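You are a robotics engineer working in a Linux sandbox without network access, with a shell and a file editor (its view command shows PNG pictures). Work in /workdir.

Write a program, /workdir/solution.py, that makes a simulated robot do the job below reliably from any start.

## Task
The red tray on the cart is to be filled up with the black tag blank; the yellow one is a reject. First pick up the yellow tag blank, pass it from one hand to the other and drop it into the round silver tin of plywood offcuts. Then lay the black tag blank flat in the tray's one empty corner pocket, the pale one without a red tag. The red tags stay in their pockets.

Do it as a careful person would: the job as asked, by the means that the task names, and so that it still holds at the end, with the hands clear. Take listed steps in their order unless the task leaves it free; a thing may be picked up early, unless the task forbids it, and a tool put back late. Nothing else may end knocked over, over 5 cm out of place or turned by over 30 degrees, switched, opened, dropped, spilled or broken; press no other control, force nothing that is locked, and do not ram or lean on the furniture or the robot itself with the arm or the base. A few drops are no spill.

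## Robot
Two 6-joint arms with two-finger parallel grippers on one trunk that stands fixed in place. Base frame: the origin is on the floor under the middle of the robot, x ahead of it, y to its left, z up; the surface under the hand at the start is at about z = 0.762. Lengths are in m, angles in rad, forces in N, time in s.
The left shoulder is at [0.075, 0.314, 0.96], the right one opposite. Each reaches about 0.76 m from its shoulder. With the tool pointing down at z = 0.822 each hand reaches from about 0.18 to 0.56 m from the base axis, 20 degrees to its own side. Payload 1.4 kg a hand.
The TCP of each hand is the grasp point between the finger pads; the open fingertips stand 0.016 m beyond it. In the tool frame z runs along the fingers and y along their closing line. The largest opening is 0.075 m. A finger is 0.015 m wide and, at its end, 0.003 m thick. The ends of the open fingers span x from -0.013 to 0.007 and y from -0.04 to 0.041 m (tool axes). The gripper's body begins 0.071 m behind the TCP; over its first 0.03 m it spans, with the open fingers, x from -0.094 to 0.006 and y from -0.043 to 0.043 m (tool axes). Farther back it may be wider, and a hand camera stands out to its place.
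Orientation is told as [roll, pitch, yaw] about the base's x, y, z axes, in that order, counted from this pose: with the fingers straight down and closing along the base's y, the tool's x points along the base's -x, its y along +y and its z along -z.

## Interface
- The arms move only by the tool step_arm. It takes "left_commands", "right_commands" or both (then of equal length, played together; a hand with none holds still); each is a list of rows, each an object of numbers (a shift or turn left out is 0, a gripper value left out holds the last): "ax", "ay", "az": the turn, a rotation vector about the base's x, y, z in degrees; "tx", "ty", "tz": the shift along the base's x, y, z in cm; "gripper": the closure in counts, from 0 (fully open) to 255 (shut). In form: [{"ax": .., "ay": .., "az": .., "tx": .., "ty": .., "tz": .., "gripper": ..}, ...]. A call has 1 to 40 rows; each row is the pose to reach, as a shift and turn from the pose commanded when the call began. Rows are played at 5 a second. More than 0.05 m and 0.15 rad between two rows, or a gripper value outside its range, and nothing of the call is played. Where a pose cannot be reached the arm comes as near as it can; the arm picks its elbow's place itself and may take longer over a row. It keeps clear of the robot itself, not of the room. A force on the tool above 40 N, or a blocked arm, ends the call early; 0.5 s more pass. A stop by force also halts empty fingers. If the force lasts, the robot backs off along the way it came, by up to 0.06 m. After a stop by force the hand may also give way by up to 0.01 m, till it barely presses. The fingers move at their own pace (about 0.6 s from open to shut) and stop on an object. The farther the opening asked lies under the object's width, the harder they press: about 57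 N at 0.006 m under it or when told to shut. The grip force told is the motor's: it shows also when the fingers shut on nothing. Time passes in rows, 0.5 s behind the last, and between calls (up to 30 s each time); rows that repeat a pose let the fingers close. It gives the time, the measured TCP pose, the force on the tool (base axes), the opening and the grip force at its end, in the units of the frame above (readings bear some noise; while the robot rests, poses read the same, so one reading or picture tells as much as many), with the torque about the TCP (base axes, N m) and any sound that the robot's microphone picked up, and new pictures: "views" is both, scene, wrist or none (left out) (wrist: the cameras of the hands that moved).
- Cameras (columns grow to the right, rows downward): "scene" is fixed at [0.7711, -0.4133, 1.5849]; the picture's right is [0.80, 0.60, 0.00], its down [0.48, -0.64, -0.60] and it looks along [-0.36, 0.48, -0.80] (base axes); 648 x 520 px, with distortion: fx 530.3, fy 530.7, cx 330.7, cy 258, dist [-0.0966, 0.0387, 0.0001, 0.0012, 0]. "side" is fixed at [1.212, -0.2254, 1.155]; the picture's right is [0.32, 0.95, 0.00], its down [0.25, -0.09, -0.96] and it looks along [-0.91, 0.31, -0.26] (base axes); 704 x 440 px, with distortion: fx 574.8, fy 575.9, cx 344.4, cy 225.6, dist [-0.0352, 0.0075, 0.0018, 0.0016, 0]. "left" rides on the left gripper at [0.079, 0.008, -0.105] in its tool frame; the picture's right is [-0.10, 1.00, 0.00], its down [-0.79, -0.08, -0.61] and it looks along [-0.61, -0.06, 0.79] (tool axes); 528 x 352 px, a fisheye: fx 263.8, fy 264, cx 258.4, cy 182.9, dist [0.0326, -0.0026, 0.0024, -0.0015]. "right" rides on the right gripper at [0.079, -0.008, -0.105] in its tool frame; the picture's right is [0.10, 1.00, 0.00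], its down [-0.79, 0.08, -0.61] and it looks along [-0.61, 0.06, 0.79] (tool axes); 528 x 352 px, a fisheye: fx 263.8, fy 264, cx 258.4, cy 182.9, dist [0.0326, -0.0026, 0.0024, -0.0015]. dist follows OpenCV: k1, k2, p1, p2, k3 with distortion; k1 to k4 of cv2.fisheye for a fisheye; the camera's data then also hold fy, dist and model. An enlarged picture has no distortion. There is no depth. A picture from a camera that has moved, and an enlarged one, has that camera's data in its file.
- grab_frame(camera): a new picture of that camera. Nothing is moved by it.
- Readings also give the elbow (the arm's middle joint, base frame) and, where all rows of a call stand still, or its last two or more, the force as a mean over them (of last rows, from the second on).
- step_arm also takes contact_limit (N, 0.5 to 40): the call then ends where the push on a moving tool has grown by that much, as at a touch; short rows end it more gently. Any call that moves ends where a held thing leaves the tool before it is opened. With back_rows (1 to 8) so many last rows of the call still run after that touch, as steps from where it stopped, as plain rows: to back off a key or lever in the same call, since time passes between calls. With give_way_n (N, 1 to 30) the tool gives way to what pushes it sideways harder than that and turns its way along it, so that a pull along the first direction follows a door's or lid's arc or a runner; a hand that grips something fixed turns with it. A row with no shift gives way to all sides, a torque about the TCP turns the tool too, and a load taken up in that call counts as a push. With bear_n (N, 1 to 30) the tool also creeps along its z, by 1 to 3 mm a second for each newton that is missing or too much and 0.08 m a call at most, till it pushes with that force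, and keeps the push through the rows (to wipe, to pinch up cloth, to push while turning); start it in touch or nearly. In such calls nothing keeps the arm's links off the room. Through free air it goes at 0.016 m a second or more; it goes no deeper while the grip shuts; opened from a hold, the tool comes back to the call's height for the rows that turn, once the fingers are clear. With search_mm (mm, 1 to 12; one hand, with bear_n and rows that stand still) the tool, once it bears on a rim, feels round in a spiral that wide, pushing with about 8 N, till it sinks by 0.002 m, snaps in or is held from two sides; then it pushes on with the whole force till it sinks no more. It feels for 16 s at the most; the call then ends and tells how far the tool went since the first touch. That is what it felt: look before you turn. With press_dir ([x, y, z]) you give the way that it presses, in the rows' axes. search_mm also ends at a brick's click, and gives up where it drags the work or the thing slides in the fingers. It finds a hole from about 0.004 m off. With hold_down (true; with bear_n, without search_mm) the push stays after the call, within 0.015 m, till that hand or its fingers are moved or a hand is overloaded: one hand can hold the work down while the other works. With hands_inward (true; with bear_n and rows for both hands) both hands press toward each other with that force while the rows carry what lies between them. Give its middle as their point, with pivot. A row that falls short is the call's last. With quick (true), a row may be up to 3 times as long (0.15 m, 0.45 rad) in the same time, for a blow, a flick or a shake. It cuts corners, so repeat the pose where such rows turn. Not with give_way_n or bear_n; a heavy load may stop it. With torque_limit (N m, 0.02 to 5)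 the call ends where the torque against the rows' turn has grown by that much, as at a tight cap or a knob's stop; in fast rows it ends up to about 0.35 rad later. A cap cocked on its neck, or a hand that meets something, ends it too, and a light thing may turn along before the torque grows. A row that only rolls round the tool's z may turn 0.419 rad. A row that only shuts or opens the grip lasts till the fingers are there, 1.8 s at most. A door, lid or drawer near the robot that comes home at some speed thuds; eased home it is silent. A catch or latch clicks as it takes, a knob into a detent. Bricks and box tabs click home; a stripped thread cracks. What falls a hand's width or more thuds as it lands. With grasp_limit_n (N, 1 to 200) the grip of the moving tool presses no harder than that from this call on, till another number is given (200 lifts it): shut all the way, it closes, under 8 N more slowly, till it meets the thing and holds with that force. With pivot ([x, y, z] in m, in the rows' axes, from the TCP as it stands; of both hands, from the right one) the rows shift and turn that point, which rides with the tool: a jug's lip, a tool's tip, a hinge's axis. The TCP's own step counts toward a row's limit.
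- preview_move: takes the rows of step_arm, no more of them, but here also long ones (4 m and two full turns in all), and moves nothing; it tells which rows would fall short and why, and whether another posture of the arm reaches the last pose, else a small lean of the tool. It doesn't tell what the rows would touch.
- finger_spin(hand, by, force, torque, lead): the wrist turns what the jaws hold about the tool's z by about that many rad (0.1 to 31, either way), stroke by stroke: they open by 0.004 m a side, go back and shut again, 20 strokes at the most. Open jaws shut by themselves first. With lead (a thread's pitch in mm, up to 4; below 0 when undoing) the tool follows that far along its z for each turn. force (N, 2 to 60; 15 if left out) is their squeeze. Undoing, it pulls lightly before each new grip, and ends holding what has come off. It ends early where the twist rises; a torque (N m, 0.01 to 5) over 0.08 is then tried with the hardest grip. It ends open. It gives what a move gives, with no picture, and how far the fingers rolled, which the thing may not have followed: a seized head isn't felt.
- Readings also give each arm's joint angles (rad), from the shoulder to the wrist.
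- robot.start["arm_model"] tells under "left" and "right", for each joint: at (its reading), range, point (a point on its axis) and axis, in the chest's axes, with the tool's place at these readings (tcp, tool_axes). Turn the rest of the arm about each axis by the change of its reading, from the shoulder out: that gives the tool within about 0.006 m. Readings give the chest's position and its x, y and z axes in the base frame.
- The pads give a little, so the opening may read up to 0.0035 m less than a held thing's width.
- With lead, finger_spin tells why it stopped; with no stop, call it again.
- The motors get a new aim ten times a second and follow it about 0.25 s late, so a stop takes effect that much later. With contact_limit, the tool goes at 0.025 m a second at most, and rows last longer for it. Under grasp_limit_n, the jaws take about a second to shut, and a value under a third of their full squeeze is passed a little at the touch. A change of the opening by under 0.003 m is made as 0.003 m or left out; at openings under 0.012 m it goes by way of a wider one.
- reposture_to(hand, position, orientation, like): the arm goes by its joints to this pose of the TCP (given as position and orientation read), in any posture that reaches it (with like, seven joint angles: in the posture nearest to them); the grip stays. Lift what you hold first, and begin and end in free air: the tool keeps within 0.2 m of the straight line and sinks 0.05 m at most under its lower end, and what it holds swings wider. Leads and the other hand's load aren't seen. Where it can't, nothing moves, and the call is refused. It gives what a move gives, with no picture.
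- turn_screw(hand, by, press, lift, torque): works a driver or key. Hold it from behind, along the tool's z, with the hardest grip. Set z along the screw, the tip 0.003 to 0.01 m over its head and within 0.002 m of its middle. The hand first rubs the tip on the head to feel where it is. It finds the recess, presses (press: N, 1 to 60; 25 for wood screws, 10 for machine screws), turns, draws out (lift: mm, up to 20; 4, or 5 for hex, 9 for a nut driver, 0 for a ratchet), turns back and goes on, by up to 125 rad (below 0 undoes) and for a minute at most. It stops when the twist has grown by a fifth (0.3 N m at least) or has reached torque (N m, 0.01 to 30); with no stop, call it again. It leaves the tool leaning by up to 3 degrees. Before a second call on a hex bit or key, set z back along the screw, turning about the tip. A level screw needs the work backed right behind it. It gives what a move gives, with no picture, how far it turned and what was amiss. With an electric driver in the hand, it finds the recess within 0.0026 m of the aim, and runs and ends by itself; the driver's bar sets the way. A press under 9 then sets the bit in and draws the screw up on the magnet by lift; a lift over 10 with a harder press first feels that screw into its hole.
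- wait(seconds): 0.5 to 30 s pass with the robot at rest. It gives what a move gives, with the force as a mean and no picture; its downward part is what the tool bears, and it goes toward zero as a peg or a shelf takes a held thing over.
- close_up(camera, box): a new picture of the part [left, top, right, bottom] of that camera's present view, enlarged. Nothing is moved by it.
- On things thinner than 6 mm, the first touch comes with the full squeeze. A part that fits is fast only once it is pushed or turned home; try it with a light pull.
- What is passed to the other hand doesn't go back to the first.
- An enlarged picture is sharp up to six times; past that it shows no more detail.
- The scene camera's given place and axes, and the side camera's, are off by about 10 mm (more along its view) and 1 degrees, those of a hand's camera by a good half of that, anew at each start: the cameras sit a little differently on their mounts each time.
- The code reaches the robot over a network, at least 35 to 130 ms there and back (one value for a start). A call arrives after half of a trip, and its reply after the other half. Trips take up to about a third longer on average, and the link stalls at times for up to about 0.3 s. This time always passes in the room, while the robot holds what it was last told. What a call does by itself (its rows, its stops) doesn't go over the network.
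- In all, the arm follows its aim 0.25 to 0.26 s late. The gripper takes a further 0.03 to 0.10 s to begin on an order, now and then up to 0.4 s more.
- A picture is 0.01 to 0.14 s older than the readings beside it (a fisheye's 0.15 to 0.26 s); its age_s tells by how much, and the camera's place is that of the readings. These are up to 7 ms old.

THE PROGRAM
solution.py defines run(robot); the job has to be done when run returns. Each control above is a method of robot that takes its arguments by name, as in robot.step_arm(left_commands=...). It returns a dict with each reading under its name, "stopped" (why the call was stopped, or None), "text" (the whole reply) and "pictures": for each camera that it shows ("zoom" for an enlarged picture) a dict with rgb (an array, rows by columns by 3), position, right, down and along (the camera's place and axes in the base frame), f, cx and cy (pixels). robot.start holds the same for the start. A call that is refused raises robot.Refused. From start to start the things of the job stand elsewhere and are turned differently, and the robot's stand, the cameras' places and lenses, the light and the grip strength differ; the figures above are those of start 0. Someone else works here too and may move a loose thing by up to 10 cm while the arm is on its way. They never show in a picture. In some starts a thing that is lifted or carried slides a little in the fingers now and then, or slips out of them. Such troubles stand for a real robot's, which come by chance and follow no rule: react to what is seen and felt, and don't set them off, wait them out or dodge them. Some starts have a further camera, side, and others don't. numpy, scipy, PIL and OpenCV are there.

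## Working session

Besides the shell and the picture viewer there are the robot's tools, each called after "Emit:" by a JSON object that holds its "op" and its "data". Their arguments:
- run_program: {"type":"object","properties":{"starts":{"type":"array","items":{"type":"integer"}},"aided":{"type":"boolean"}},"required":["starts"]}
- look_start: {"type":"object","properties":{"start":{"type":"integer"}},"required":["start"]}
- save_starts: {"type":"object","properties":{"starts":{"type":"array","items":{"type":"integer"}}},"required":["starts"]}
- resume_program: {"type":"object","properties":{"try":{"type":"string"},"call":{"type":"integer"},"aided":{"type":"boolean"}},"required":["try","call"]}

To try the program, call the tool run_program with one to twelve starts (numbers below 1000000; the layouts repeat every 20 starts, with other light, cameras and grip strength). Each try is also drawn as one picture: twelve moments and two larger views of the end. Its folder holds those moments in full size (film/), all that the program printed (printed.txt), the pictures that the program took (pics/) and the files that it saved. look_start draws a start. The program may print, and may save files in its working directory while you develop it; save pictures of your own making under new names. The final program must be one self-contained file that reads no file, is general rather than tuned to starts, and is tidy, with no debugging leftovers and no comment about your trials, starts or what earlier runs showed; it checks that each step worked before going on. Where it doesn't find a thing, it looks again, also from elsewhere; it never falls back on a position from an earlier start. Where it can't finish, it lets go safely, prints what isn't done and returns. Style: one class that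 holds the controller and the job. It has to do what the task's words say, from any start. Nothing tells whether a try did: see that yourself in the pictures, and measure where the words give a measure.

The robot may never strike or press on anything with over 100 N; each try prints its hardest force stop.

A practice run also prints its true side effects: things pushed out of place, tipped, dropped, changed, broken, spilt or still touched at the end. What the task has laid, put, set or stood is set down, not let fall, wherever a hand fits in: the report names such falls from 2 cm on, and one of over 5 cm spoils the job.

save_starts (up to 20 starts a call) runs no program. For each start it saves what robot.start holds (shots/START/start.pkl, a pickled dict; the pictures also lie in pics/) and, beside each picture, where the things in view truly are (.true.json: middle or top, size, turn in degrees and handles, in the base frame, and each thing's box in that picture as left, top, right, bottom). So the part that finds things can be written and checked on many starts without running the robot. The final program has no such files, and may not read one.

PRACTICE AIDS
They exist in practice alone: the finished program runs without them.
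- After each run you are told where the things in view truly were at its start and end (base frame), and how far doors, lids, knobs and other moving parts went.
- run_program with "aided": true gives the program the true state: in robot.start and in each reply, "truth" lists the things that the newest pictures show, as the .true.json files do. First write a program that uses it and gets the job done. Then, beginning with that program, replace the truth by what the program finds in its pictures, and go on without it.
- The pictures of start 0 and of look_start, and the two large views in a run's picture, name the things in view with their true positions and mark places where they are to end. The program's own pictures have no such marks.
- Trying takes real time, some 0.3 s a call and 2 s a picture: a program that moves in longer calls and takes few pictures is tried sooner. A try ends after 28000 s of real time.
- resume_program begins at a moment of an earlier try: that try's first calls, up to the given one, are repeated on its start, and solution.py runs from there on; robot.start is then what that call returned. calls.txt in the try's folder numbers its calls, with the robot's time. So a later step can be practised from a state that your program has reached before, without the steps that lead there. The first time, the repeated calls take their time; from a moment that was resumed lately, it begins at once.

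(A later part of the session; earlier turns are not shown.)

View /workdir/dev/m0.png

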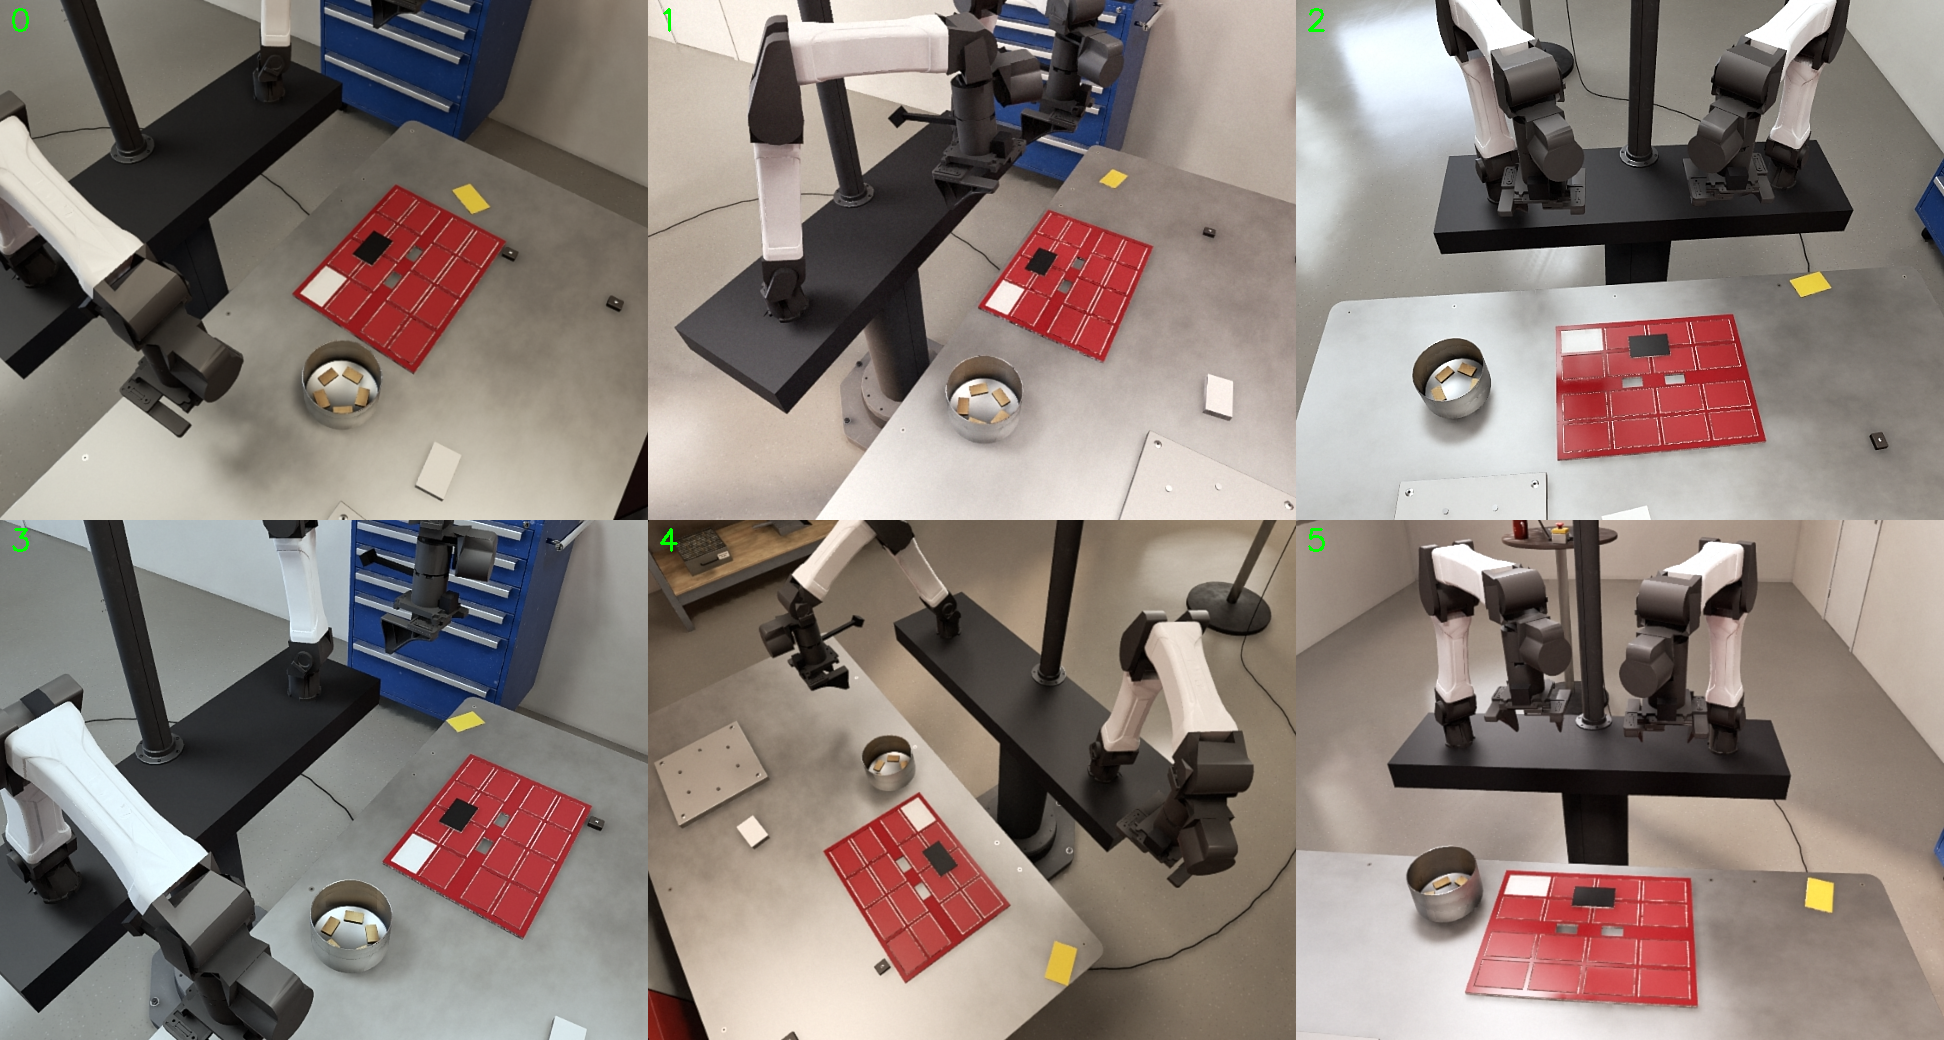

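View /workdir/dev/m6.png

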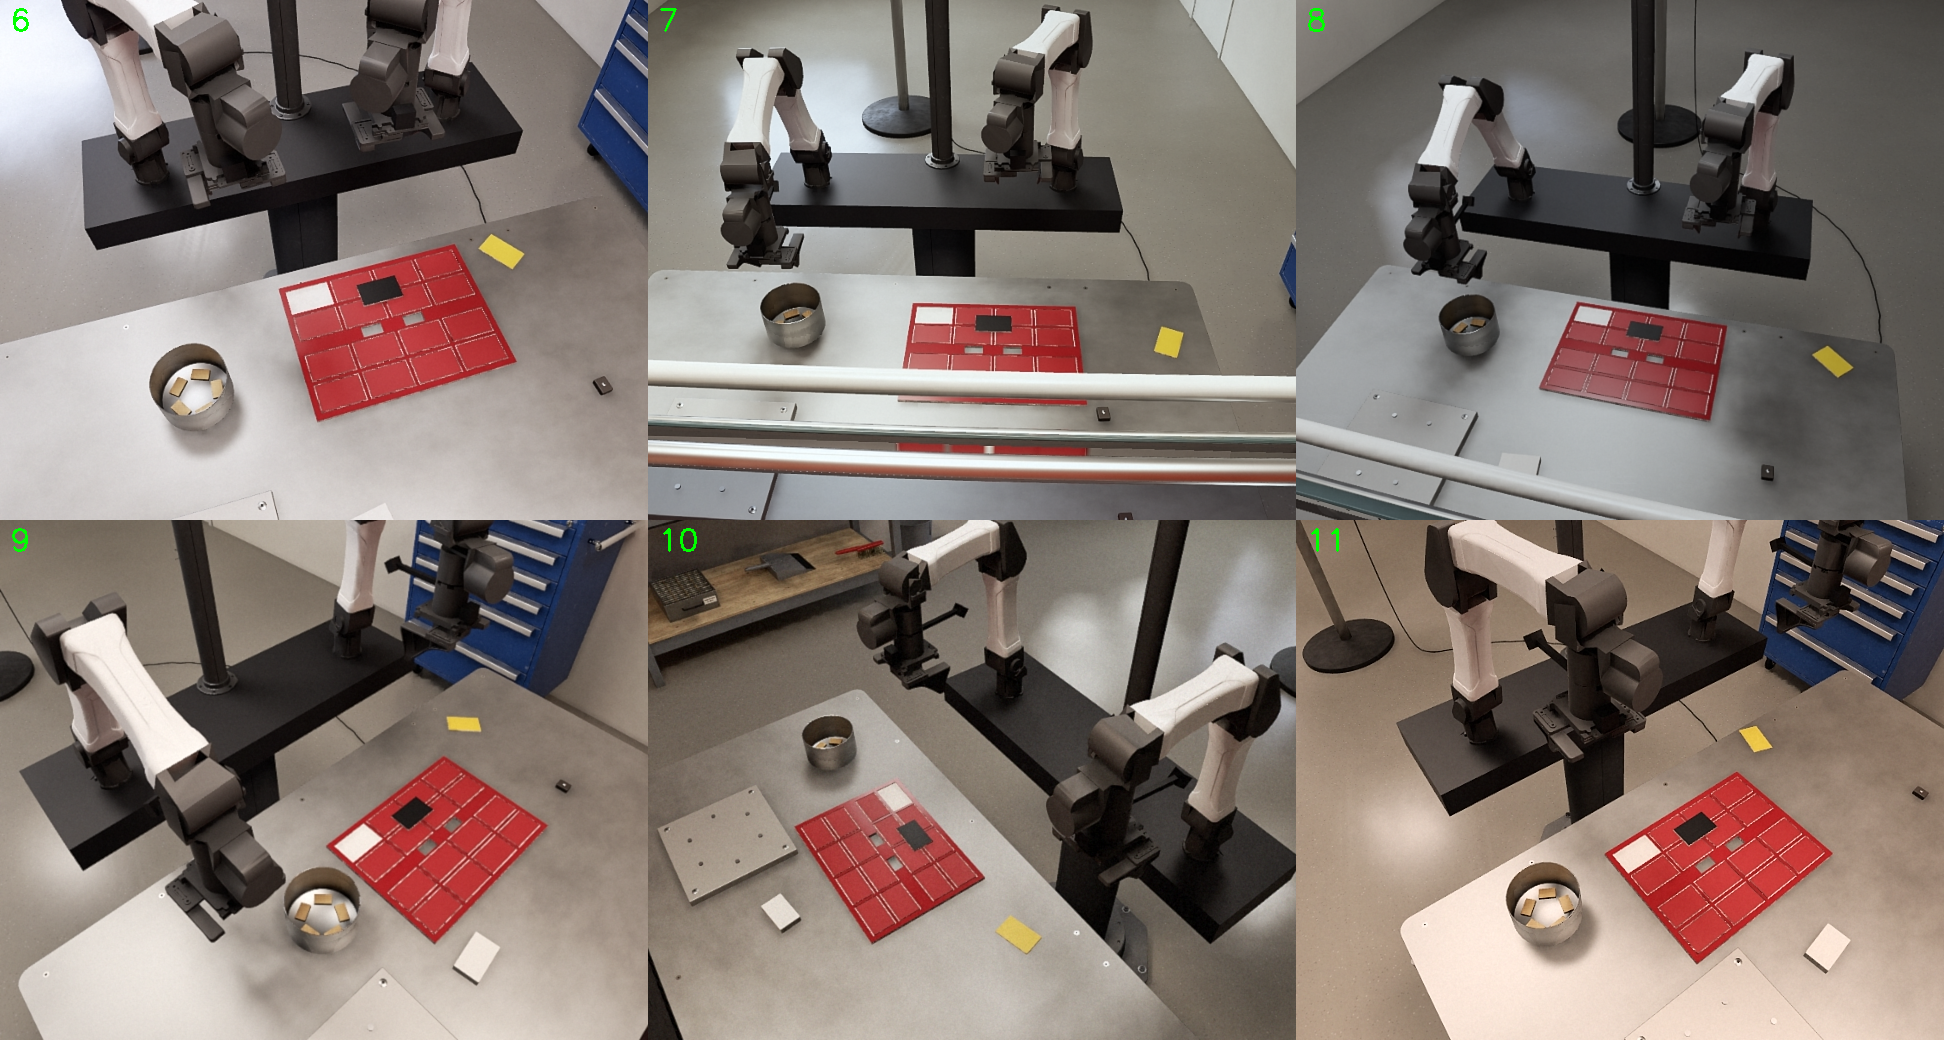

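View /workdir/dev/m12.png

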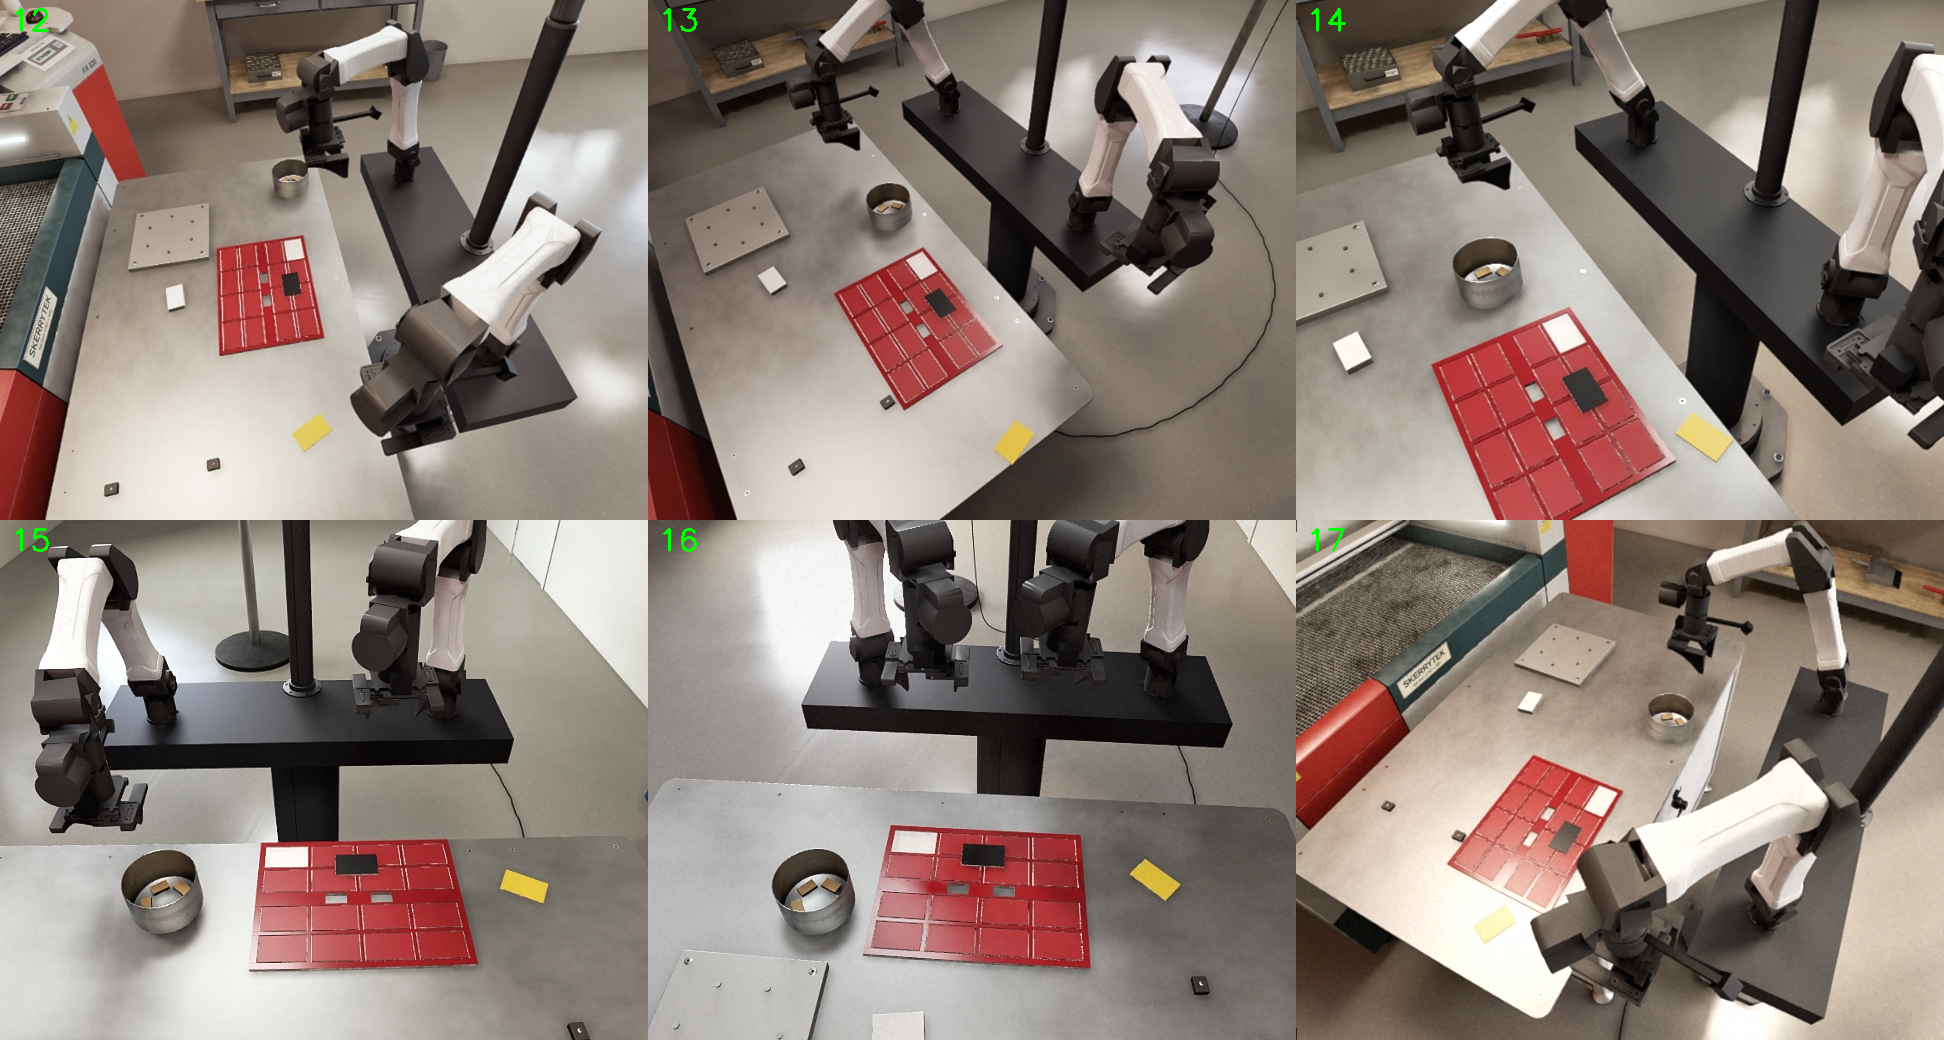

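```bash
cd /workdir; python3 - <<'E'
import pickle,numpy as np,cv2
ims=[]
for s in (1,2,5,9,16,17):
    d=pickle.load(open(f'/workdir/shots/{s}/start.pkl','rb'))
    r=[]
    for c in ('left','right','side'):
        im=d['pictures'][c]['rgb'][:,:,::-1].copy()
        im=cv2.resize(im,(528,352))
        cv2.putText(im,str(s)+c,(10,30),0,1,(0,255,0),2)
        r.append(im)
    ims.append(np.hstack(r))
cv2.imwrite('dev/w0.png',np.vstack(ims[:3]))
cv2.imwrite('dev/w1.png',np.vstack(ims[3:]))
E
```

```text
(no output)
```

View /workdir/dev/w0.png

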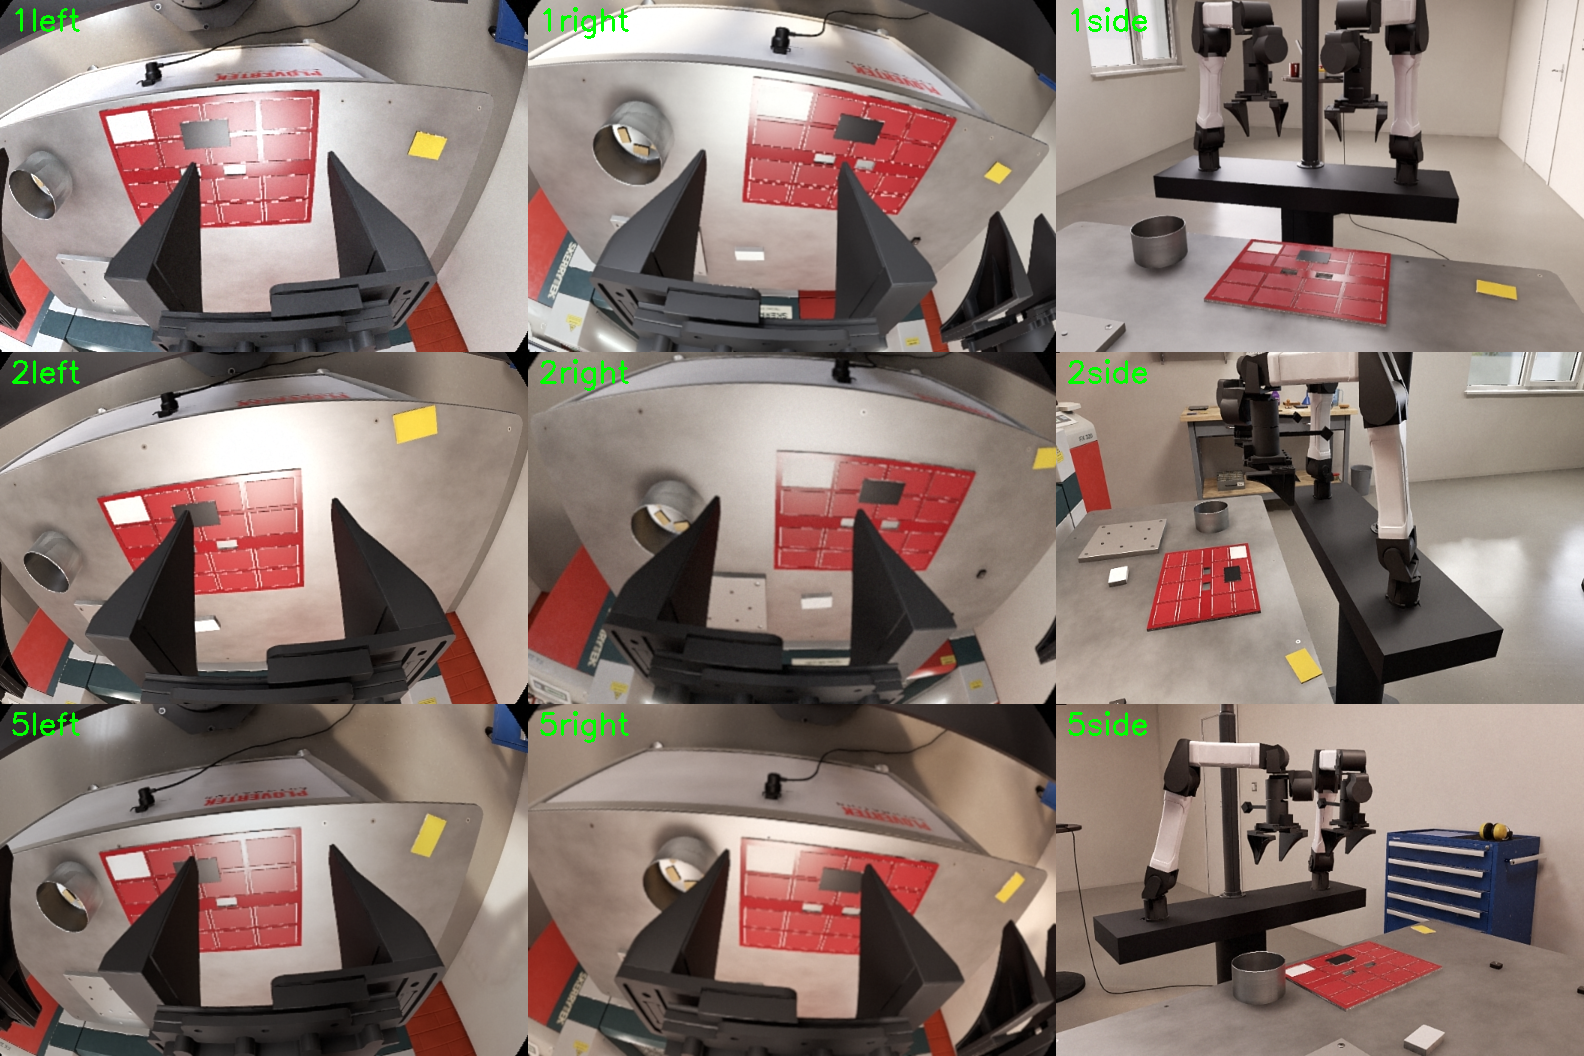

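```bash
cd /workdir; cat > dev/base.py <<'E'
import numpy as np, pickle, os, time
from scipy.spatial.transform import Rotation as Rot
R0=np.diag([-1.,1,-1])
def rpy(r,p,y): return Rot.from_euler('xyz',[r,p,y]).as_matrix()@R0
def D(r,p,y): return rpy(*np.radians([r,p,y]))
class B:
    def __init__(s,robot):
        s.r=robot; s.last=robot.start; s.log=[('start',robot.start)]
    def rec(s,tag,x):
        s.log.append((tag,x))
        if 'left_position' in x: s.last=x
        return x
    def pose(s,h):
        return np.array(s.last[h+'_position']), rpy(*s.last[h+'_orientation'])
    def rel(s,h,d,w=(0,0,0),g=None,step=0.03,ang=0.12,hold=0,tag='mv',**k):
        d=np.array(d,float);w=np.array(w,float)
        n=int(max(1,np.ceil(np.linalg.norm(d)/step),np.ceil(np.linalg.norm(w)/ang)))
        rows=[]
        for i in list(range(1,n+1))+[n]*hold:
            a=np.degrees(w)*i/n;t=d*100*i/n
            row=dict(ax=a[0],ay=a[1],az=a[2],tx=t[0],ty=t[1],tz=t[2])
            if g is not None: row['gripper']=g
            rows.append({a:float(b) for a,b in row.items()})
        return s.rec(tag,s.r.step_arm(**{h+'_commands':rows},**k))
    def to(s,h,p,R,**k):
        p0,Rr=s.pose(h)
        x=s.rel(h,np.array(p)-p0,Rot.from_matrix(R@Rr.T).as_rotvec(),**k)
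        p1,R1=s.pose(h)
        print(h,'t',x['time_s'],'err mm',np.round((p1-p)*1000,1),'deg',np.round(np.degrees(Rot.from_matrix(R1@R.T).as_rotvec()),1),'F',x[h+'_wrist_force'],x['stopped'])
        return x
    def save(s):
        pickle.dump(s.log,open('log.pkl','wb'))
E
cat dev/base.py > solution.py; cat >> solution.py <<'E'
def run(robot):
    b=B(robot)
    print(os.getcwd(), os.path.exists('/workdir/dev/base.py'), [a for a in dir(robot) if a[0]!='_'])
    try:
        b.to('left',[0.3,0.4,1.0],D(0,0,0))
        x=b.to('right',[0.365,0.05,0.90],D(0,0,90),views='both')
        print(x['text']); print(x.keys())
        b.to('right',[0.365,0.1,0.83],D(0,0,90))
        b.to('right',[0.365,0.1,0.83],D(0,0,90))
        b.to('right',[0.365,0.1,0.83],D(0,0,90),views='wrist')
        x=b.rec('zoom',robot.close_up(camera='right',box=[130,60,400,240]))
        print(x['text'],x.keys(),{k:(v if k!='rgb' else v.shape) for k,v in x['pictures']['zoom'].items()})
        x=b.rec('zoom',robot.close_up(camera='right',box=[150,120,230,200]))
        print(x['text'],x.keys(),{k:(v if k!='rgb' else v.shape) for k,v in x['pictures']['zoom'].items()})
        x=b.rec('zoom',robot.close_up(camera='right',box=[0,0,528,352]))
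        print(x['text'],x.keys(),{k:(v if k!='rgb' else v.shape) for k,v in x['pictures']['zoom'].items()})
        x=b.rec('zoom',robot.close_up(camera='side',box=[200,150,400,350]))
        for ax in range(3):
            for sg in (1,-1):
                for i in range(8):
                    d=np.zeros(3);d[ax]=sg*0.002
                    p0,Ra=b.pose('right')
                    x=b.rel('right',d)
                    p1,Rb=b.pose('right')
                    print(ax,sg,np.round((p1-p0)*1000,1),np.round(np.degrees(Rot.from_matrix(Rb@Ra.T).as_rotvec()),2),x['right_joint angles'],x['right_wrist_force'])
    finally:
        b.save()
E
```

```text
(no output)
```

Emit:
{"op": "run_program", "data": {"starts": [1], "aided": true}}

```text
start 1: the program ran to its end; ended at 47 s after 57 calls; force stops 0; side effects: none; picture: runs/002_start1/film.png
truly, at the start (base frame, m): yellow tag blank middle [0.404, 0.485, 0.764], turned -100.0 degrees; offcut tin middle [0.42, -0.254, 0.797], turned -10.0 degrees; black tag blank middle [0.365, 0.1, 0.771], turned -90.0 degrees; red tray corner pocket top [0.341, -0.024, 0.766], turned -90.0 degrees; red tag blank middle [0.342, 0.224, 0.768], turned -90.0 degrees; red tag blank middle [0.342, 0.141, 0.768], turned -90.0 degrees; red tag blank middle [0.397, 0.224, 0.768], turned -90.0 degrees; red tag blank middle [0.397, 0.141, 0.768], turned -90.0 degrees; red tag blank middle [0.342, 0.059, 0.768], turned -90.0 degrees; red tag blank middle [0.396, -0.024, 0.768], turned -90.0 degrees; red tag blank middle [0.397, 0.059, 0.768], turned -90.0 degrees; red tray middle [0.435, 0.1, 0.765], turned -90.0 degrees; red tag blank middle [0.474, 0.224, 0.768], turned -90.0 degrees; red tag blank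 middle [0.474, 0.141, 0.768], turned -90.0 degrees; red tag blank middle [0.473, -0.024, 0.768], turned -90.0 degrees; plywood offcut middle [0.396, -0.23, 0.769], turned -136.0 degrees
truly, at the end (base frame, m): yellow tag blank middle [0.404, 0.485, 0.764], turned -100.0 degrees; offcut tin middle [0.42, -0.254, 0.797], turned -10.0 degrees; black tag blank middle [0.365, 0.1, 0.771], turned -90.0 degrees; red tray corner pocket top [0.341, -0.024, 0.766], turned -90.0 degrees; red tag blank middle [0.342, 0.059, 0.768], turned -90.0 degrees; red tag blank middle [0.342, 0.141, 0.768], turned -90.0 degrees; red tag blank middle [0.397, 0.059, 0.768], turned -90.0 degrees; red tag blank middle [0.397, 0.141, 0.768], turned -90.0 degrees; red tray middle [0.435, 0.1, 0.765], turned -90.0 degrees; red tag blank middle [0.342, 0.224, 0.768], turned -90.0 degrees; red tag blank middle [0.396, -0.024, 0.768], turned -90.0 degrees; red tag blank middle [0.474, 0.059, 0.768], turned -90.0 degrees; red tag blank middle [0.474, 0.141, 0.768], turned -90.0 degrees; red tag blank middle [0.397, 0.224, 0.768], turned -90.0 degrees; red tag blank middle [0.473, -0.024, 0.768], turned -90.0 degrees; red tag blank middle [0.474, 0.224, 0.768], turned -90.0 degrees
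  1.75  0.01] [0.972, 1.278, 0.0, 0.394, 1.489, 1.569, -0.607] [6.2, 7.5, -3.1]
1 -1 [1.5 1.2 8.1] [ 1.55 -0.96  0.  ] [0.97, 1.196, 0.0, 0.522, 1.414, 1.569, -0.607] [-4.1, -6.4, -1.6]
1 -1 [-0.9 -1.8 -1.2] [-0.12  0.11  0.  ] [0.97, 1.176, 0.0, 0.562, 1.393, 1.569, -0.609] [-2.7, -4.8, -2.5]
1 -1 [ 0.4 -1.2 -0.8] [ 0.   -0.11 -0.12] [0.969, 1.166, 0.0, 0.586, 1.379, 1.569, -0.609] [7.6, 9.4, 0.4]
1 -1 [-1.  -3.1 -1. ] [-0.23  0.17 -0.06] [0.967, 1.145, 0.0, 0.632, 1.36, 1.569, -0.609] [7.9, 12.6, -0.2]
1 -1 [-1.  -0.9  0.1] [-0.11 -0.   -0.  ] [0.967, 1.134, 0.0, 0.651, 1.351, 1.569, -0.609] [4.5, 6.7, -0.7]
1 -1 [ 0.  -1.2  0.2] [-0.    0.11  0.  ] [0.965, 1.127, 0.0, 0.665, 1.346, 1.569, -0.611] [3.1, 7.2, 0.0]
1 -1 [ 1.2 -1.7  0.4] [ 0.   -0.11 -0.  ] [0.962, 1.121, 0.0, 0.677, 1.34, 1.569, -0.614] [9.2, 12.9, -0.1]
2 1 [-0.2 -0.6  1.1] [0. 0. 0.] [0.962, 1.114, 0.0, 0.686, 1.339, 1.569, -0.614] [5.5, 8.0, -0.8]
2 1 [-0.5 -0.4  1.9] [-0.17  0.11  0.  ] [0.962, 1.117, 0.0, 0.672, 1.353, 1.569, -0.614] [-3.7, -3.7, -2.6]
2 1 [0.2 0.1 0.9] [ 0.11  0.   -0.  ] [0.962, 1.114, 0.0, 0.677, 1.349, 1.569, -0.614] [2.7, 4.4, -1.6]
2 1 [-0.6 -0.9  0.1] [-0.17  0.11  0.  ] [0.962, 1.114, 0.0, 0.674, 1.356, 1.569, -0.614] [0.4, 1.7, -1.9]
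2 1 [-0.2 -0.3  0.7] [-0.17  0.06 -0.  ] [0.962, 1.114, 0.0, 0.674, 1.36, 1.569, -0.614] [0.0, 1.8, -1.3]
2 1 [-0.5 -0.1  2.2] [0. 0. 0.] [0.962, 1.115, 0.0, 0.661, 1.37, 1.569, -0.614] [0.6, 2.4, -2.0]
2 1 [ 0.5 -0.1  3.3] [0. 0. 0.] [0.962, 1.115, 0.0, 0.648, 1.382, 1.569, -0.614] [-1.8, -1.0, -2.5]
2 1 [0.1 0.2 3.3] [ 0.11 -0.06  0.  ] [0.962, 1.114, 0.0, 0.637, 1.391, 1.569, -0.614] [-3.7, -3.4, -3.3]
2 -1 [ 0.7  0.5 -0.1] [ 0.34 -0.11 -0.  ] [0.96, 1.112, 0.0, 0.644, 1.384, 1.569, -0.614] [3.7, 5.4, -0.2]
2 -1 [ 0.3  0.6 -0.5] [ 0.06 -0.17 -0.  ] [0.962, 1.11, 0.0, 0.644, 1.381, 1.569, -0.614] [2.7, 5.2, 0.2]
2 -1 [ 0.   0.3 -1.4] [ 0.11 -0.06 -0.  ] [0.962, 1.108, 0.0, 0.654, 1.37, 1.569, -0.614] [4.0, 6.2, 0.8]
2 -1 [ 0.4  0.1 -0.5] [ 0.11 -0.06 -0.  ] [0.96, 1.108, 0.0, 0.658, 1.367, 1.569, -0.614] [7.5, 10.0, -0.4]
2 -1 [-0.7  0.2 -4.4] [-0.11  0.06  0.  ] [0.962, 1.105, 0.0, 0.681, 1.347, 1.569, -0.614] [-3.7, -4.2, -0.3]
2 -1 [ 0.1 -0.9 -1.8] [0. 0. 0.] [0.962, 1.101, 0.0, 0.695, 1.339, 1.569, -0.614] [3.7, 4.6, 0.7]
2 -1 [-0.5 -0.2 -1.9] [0. 0. 0.] [0.962, 1.098, 0.0, 0.712, 1.326, 1.569, -0.614] [9.0, 11.6, 1.3]
2 -1 [ 0.  -0.2 -1.1] [-0.06 -0.   -0.  ] [0.962, 1.1, 0.0, 0.712, 1.325, 1.569, -0.614] [0.4, 1.6, -0.6]
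```

```bash
cd /workdir; ls runs/002_start1 runs/002_start1/pics; cut -c1-700 runs/002_start1/printed.txt | head -75
```

```text
runs/002_start1:
calls.txt
film
film.png
log.pkl
pics
printed.txt
solution.py

runs/002_start1/pics:
000_left.json
000_left.png
000_right.json
000_right.png
000_scene.json
000_scene.png
000_side.json
000_side.png
002_right.json
002_right.png
002_scene.json
002_scene.png
005_right.json
005_right.png
006_zoom.json
006_zoom.png
007_zoom.json
007_zoom.png
008_zoom.json
008_zoom.png
009_zoom.json
009_zoom.png
/workdir/runs/002_start1 True ['Refused', 'start']
left t 2.2 err mm [-4.2  0.5  1.4] deg [0.1 0.3 0.1] F [-6.1, -2.1, -2.6] None
right t 5.6 err mm [ 3.3 -0.2 11.6] deg [ 1.5 -1.1 -0.6] F [-0.3, 0.3, 2.3] None
time_s: 5.6
left_position: [0.296, 0.4007, 1.0015]
left_orientation: [0.002, 0.003, 0.002]
left_wrist_force: [-2.7, -1.6, -1.1]
left_ft_torque: [0.03, 0.06, 0.05]
left_grip_width: 0.075
left_finger_force: 0.0
left_joint angles: [-0.344, 0.103, 0.0, 1.634, 1.408, 1.574, -0.342]
left_elbow: [0.104, 0.3161, 1.2229]
right_position: [0.3683, 0.0498, 0.9116]
right_orientation: [-0.019, -0.026, 1.56]
right_wrist_force: [-0.3, 0.3, 2.3]
right_ft_torque: [-0.06, 0.01, -0.04]
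right_grip_width: 0.075
right_finger_force: 0.0
right_joint angles: [0.906, 1.037, 0.0, 0.539, 1.532, 1.571, -0.654]
right_elbow: [0.2129, -0.105, 1.0941]
right joints allow a turn about the tool's z of: [0.0, -1.396]
chest position: [-0.0001, 0.0, 0.9601]
chest axes: [[1.0, 0.0, 0.0], [0.0, 1.0, 0.0], [0.0, 0.0, 1.0]]
dict_keys(['stopped', 'text', 'time_s', 'left_position', 'left_orientation', 'left_wrist_force', 'left_ft_torque', 'left_grip_width', 'left_finger_force', 'left_joint angles', 'left_elbow', 'right_position', 'right_orientation', 'right_wrist_force', 'right_ft_torque', 'right_grip_width', 'right_finger_force', 'right_joint angles', 'right_elbow', "right joints allow a turn about the tool's z of", 'chest position', 'chest axes', 'truth', 'pictures'])
right t 6.6 err mm [ -0.2 -35.4  41.8] deg [-0.2  0.2  0.4] F [-5.3, -7.8, -1.4] None
right t 7.4 err mm [  1.2 -22.8  32. ] deg [ 1.1 -0.8  0.5] F [1.2, 0.6, 1.7] None
right t 8.1 err mm [ -2.2 -20.5  20.1] deg [ 0.5 -0.3  0.5] F [-1.4, -2.0, 1.5] None
1.67 times; it has an f, cx and cy of its own dict_keys(['stopped', 'text', '1.67 times; it has an f, cx and cy of its own', 'truth', 'pictures']) {'position': array([ 0.3707, -0.0011,  0.9549]), 'right': array([-0.9943, -0.1064, -0.0064]), 'down': array([-0.0874,  0.7803,  0.6192]), 'along': array([-0.0609,  0.6163, -0.7852]), 'f': 439.4, 'cx': 248.4, 'cy': 332.0, 'age_s': 0.229, 'rgb': (528, 528, 3)}
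6.01 times; it has an f, cx and cy of its own dict_keys(['stopped', 'text', '6.01 times; it has an f, cx and cy of its own', 'truth', 'pictures']) {'position': array([ 0.3707, -0.0011,  0.9549]), 'right': array([-0.9943, -0.1064, -0.0064]), 'down': array([-0.0875,  0.7803,  0.6192]), 'along': array([-0.0609,  0.6163, -0.7852]), 'f': 1584.8, 'cx': 699.2, 'cy': 412.1, 'age_s': 0.208, 'rgb': (528, 528, 3)}
0.47 times; it has an f, cx and cy of its own dict_keys(['stopped', 'text', '0.47 times; it has an f, cx and cy of its own', 'truth', 'pictures']) {'position': array([ 0.3707, -0.001 ,  0.9549]), 'right': array([-0.9943, -0.1064, -0.0064]), 'down': array([-0.0875,  0.7803,  0.6192]), 'along': array([-0.0609,  0.6163, -0.7852]), 'f': 123.1, 'cx': 263.8, 'cy': 263.8, 'age_s': 0.231, 'rgb': (528, 528, 3)}
0 1 [ 0.8  0.5 -1.4] [ 0.   -0.06 -0.  ] [0.949, 1.258, 0.0, 0.361, 1.511, 1.571, -0.63] [0.2, 0.7, 1.0]
0 1 [ 1.4 -0.6 -0.5] [-0.12  0.11 -0.23] [0.948, 1.267, 0.0, 0.344, 1.52, 1.571, -0.63] [-4.0, -5.9, 1.2]
0 1 [ 0.6  0.  -4.2] [-0.11  0.06  0.  ] [0.946, 1.281, 0.0, 0.333, 1.52, 1.571, -0.63] [2.6, 4.3, -0.3]
0 1 [-1.1 -0.4 -1.8] [-0.17  0.23  0.  ] [0.948, 1.283, 0.0, 0.34, 1.518, 1.571, -0.63] [0.8, 0.8, -0.6]
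0 1 [ 0.6 -0.8 -3.1] [-0.23  0.11 -0.11] [0.946, 1.278, 0.0, 0.361, 1.504, 1.571, -0.63] [2.1, 3.0, -0.2]
0 1 [2.2 0.9 5.2] [ 0.63 -0.4   0.06] [0.942, 1.283, 0.0, 0.33, 1.52, 1.571, -0.632] [-2.8, -2.2, -0.1]
0 1 [ 1.6 -0.2  1.6] [ 0.17 -0.23 -0.06] [0.941, 1.281, 0.0, 0.325, 1.52, 1.571, -0.634] [-2.6, -3.0, 1.0]
0 1 [0.6 1.  1.8] [ 0.29 -0.17 -0.  ] [0.941, 1.279, 0.0, 0.319, 1.52, 1.571, -0.634] [-3.7, -4.0, 0.5]
0 -1 [-3.2 -3.3 -9.6] [-1.26  0.86  0.01] [0.941, 1.292, 0.0, 0.337, 1.52, 1.571, -0.634] [3.0, 3.9, -2.9]
0 -1 [2.5 4.6 7.8] [ 1.9  -1.25  0.1 ] [0.942, 1.215, 0.0, 0.457, 1.436, 1.571, -0.634] [2.3, 3.0, -0.9]
0 -1 [-5.3 -6.7 -4.4] [-1.61  1.08  0.02] [0.944, 1.201, 0.0, 0.504, 1.436, 1.571, -0.634] [-6.1, -9.4, -1.5]
0 -1 [1.  3.  4.4] [ 0.81 -0.63  0.11] [0.946, 1.189, 0.0, 0.508, 1.426, 1.571, -0.632] [3.0, 3.6, 1.1]
0 -1 [-1.9  0.  -1.3] [-0.23  0.23  0.  ] [0.948, 1.183, 0.0, 0.525, 1.419, 1.571, -0.628] [-3.0, -3.7, -0.2]
0 -1 [-2.2 -1.6 -3.5] [-0.29  0.23  0.  ] [0.949, 1.169, 0.0, 0.567, 1.398, 1.571, -0.627] [-1.9, -3.4, -1.2]
0 -1 [-2.2  1.2  0.1] [ 0.12 -0.06 -0.  ] [0.955, 1.164, 0.0, 0.578, 1.393, 1.571, -0.623] [-1.5, -2.1, -0.7]
0 -1 [-1.3 -0.3 -1. ] [-0.11 -0.   -0.  ] [0.956, 1.155, 0.0, 0.599, 1.382, 1.571, -0.62] [5.7, 6.3, 0.2]
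1 1 [-1.2  1.1  2.1] [-0.12  0.11  0.  ] [0.96, 1.164, 0.0, 0.574, 1.4, 1.571, -0.618] [-0.7, -1.3, -0.6]
1 1 [0.1 3.2 3.9] [ 0.46 -0.28 -0.  ] [0.963, 1.175, 0.0, 0.536, 1.417, 1.571, -0.614] [-3.5, -5.9, -0.2]
1 1 [0.7 2.1 1.8] [ 0.06  0.   -0.  ] [0.965, 1.206, 0.0, 0.466, 1.456, 1.571, -0.613] [-3.4, -7.5, 0.4]
1 1 [0.4 1.7 1.1] [ 0.23 -0.17 -0.  ] [0.965, 1.223, 0.0, 0.426, 1.473, 1.571, -0.613] [-0.8, -2.5, 0.9]
1 1 [-1.7 -0.9 -7. ] [-1.15  0.74  0.  ] [0.967, 1.279, 0.0, 0.346, 1.52, 1.571, -0.609] [4.0, 4.1, -0.4]
1 1 [4.2 7.7 9.9] [ 2.25 -1.47 -0.02] [0.969, 1.281, 0.0, 0.298, 1.522, 1.571, -0.609] [-1.4, -4.6, 1.7]
1 1 [-3.5 -2.  -2.4] [-0.81  0.62  0.13] [0.972, 1.283, 0.0, 0.305, 1.529, 1.569, -0.607] [-2.9, -4.5, 2.0]
1 1 [1.1 1.5 2.6] [ 0.52 -0.4  -0.07] [0.972, 1.283, 0.0, 0.293, 1.531, 1.569, -0.607] [-2.1, -3.5, 1.1]
1 -1 [ -5.   -7.5 -20.3] [-2.65  1.75  0.01] [0.972, 1.278, 0.0, 0.394, 1.489, 1.569, -0.607] [6.2, 7.5, -3.1]
1 -1 [1.5 1.2 8.1] [ 1.55 -0.96  0.  ] [0.97, 1.196, 0.0, 0.522, 1.414, 1.569, -0.607] [-4.1, -6.4, -1.6]
1 -1 [-0.9 -1.8 -1.2] [-0.12  0.11  0.  ] [0.97, 1.176, 0.0, 0.562, 1.393, 1.569, -0.609] [-2.7, -4.8, -2.5]
1 -1 [ 0.4 -1.2 -0.8] [ 0.   -0.11 -0.12] [0.969, 1.166, 0.0, 0.586, 1.379, 1.569, -0.609] [7.6, 9.4, 0.4]
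1 -1 [-1.  -3.1 -1. ] [-0.23  0.17 -0.06] [0.967, 1.145, 0.0, 0.632, 1.36, 1.569, -0.609] [7.9, 12.6, -0.2]
1 -1 [-1.  -0.9  0.1] [-0.11 -0.   -0.  ] [0.967, 1.134, 0.0, 0.651, 1.351, 1.569, -0.609] [4.5, 6.7, -0.7]
1 -1 [ 0.  -1.2  0.2] [-0.    0.11  0.  ] [0.965, 1.127, 0.0, 0.665, 1.346, 1.569, -0.611] [3.1, 7.2, 0.0]
1 -1 [ 1.2 -1.7  0.4] [ 0.   -0.11 -0.  ] [0.962, 1.121, 0.0, 0.677, 1.34, 1.569, -0.614] [9.2, 12.9, -0.1]
2 1 [-0.2 -0.6  1.1] [0. 0. 0.] [0.962, 1.114, 0.0, 0.686, 1.339, 1.569, -0.614] [5.5, 8.0, -0.8]
2 1 [-0.5 -0.4  1.9] [-0.17  0.11  0.  ] [0.962, 1.117, 0.0, 0.672, 1.353, 1.569, -0.614] [-3.7, -3.7, -2.6]
2 1 [0.2 0.1 0.9] [ 0.11  0.   -0.  ] [0.962, 1.114, 0.0, 0.677, 1.349, 1.569, -0.614] [2.7, 4.4, -1.6]
2 1 [-0.6 -0.9  0.1] [-0.17  0.11  0.  ] [0.962, 1.114, 0.0, 0.674, 1.356, 1.569, -0.614] [0.4, 1.7, -1.9]
2 1 [-0.2 -0.3  0.7] [-0.17  0.06 -0.  ] [0.962, 1.114, 0.0, 0.674, 1.36, 1.569, -0.614] [0.0, 1.8, -1.3]
2 1 [-0.5 -0.1  2.2] [0. 0. 0.] [0.962, 1.115, 0.0, 0.661, 1.37, 1.569, -0.614] [0.6, 2.4, -2.0]
2 1 [ 0.5 -0.1  3.3] [0. 0. 0.] [0.962, 1.115, 0.0, 0.648, 1.382, 1.569, -0.614] [-1.8, -1.0, -2.5]
2 1 [0.1 0.2 3.3] [ 0.11 -0.06  0.  ] [0.962, 1.114, 0.0, 0.637, 1.391, 1.569, -0.614] [-3.7, -3.4, -3.3]
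2 -1 [ 0.7  0.5 -0.1] [ 0.34 -0.11 -0.  ] [0.96, 1.112, 0.0, 0.644, 1.384, 1.569, -0.614] [3.7, 5.4, -0.2]
2 -1 [ 0.3  0.6 -0.5] [ 0.06 -0.17 -0.  ] [0.962, 1.11, 0.0, 0.644, 1.381, 1.569, -0.614] [2.7, 5.2, 0.2]
2 -1 [ 0.   0.3 -1.4] [ 0.11 -0.06 -0.  ] [0.962, 1.108, 0.0, 0.654, 1.37, 1.569, -0.614] [4.0, 6.2, 0.8]
2 -1 [ 0.4  0.1 -0.5] [ 0.11 -0.06 -0.  ] [0.96, 1.108, 0.0, 0.658, 1.367, 1.569, -0.614] [7.5, 10.0, -0.4]
2 -1 [-0.7  0.2 -4.4] [-0.11  0.06  0.  ] [0.962, 1.105, 0.0, 0.681, 1.347, 1.569, -0.614] [-3.7, -4.2, -0.3]
```

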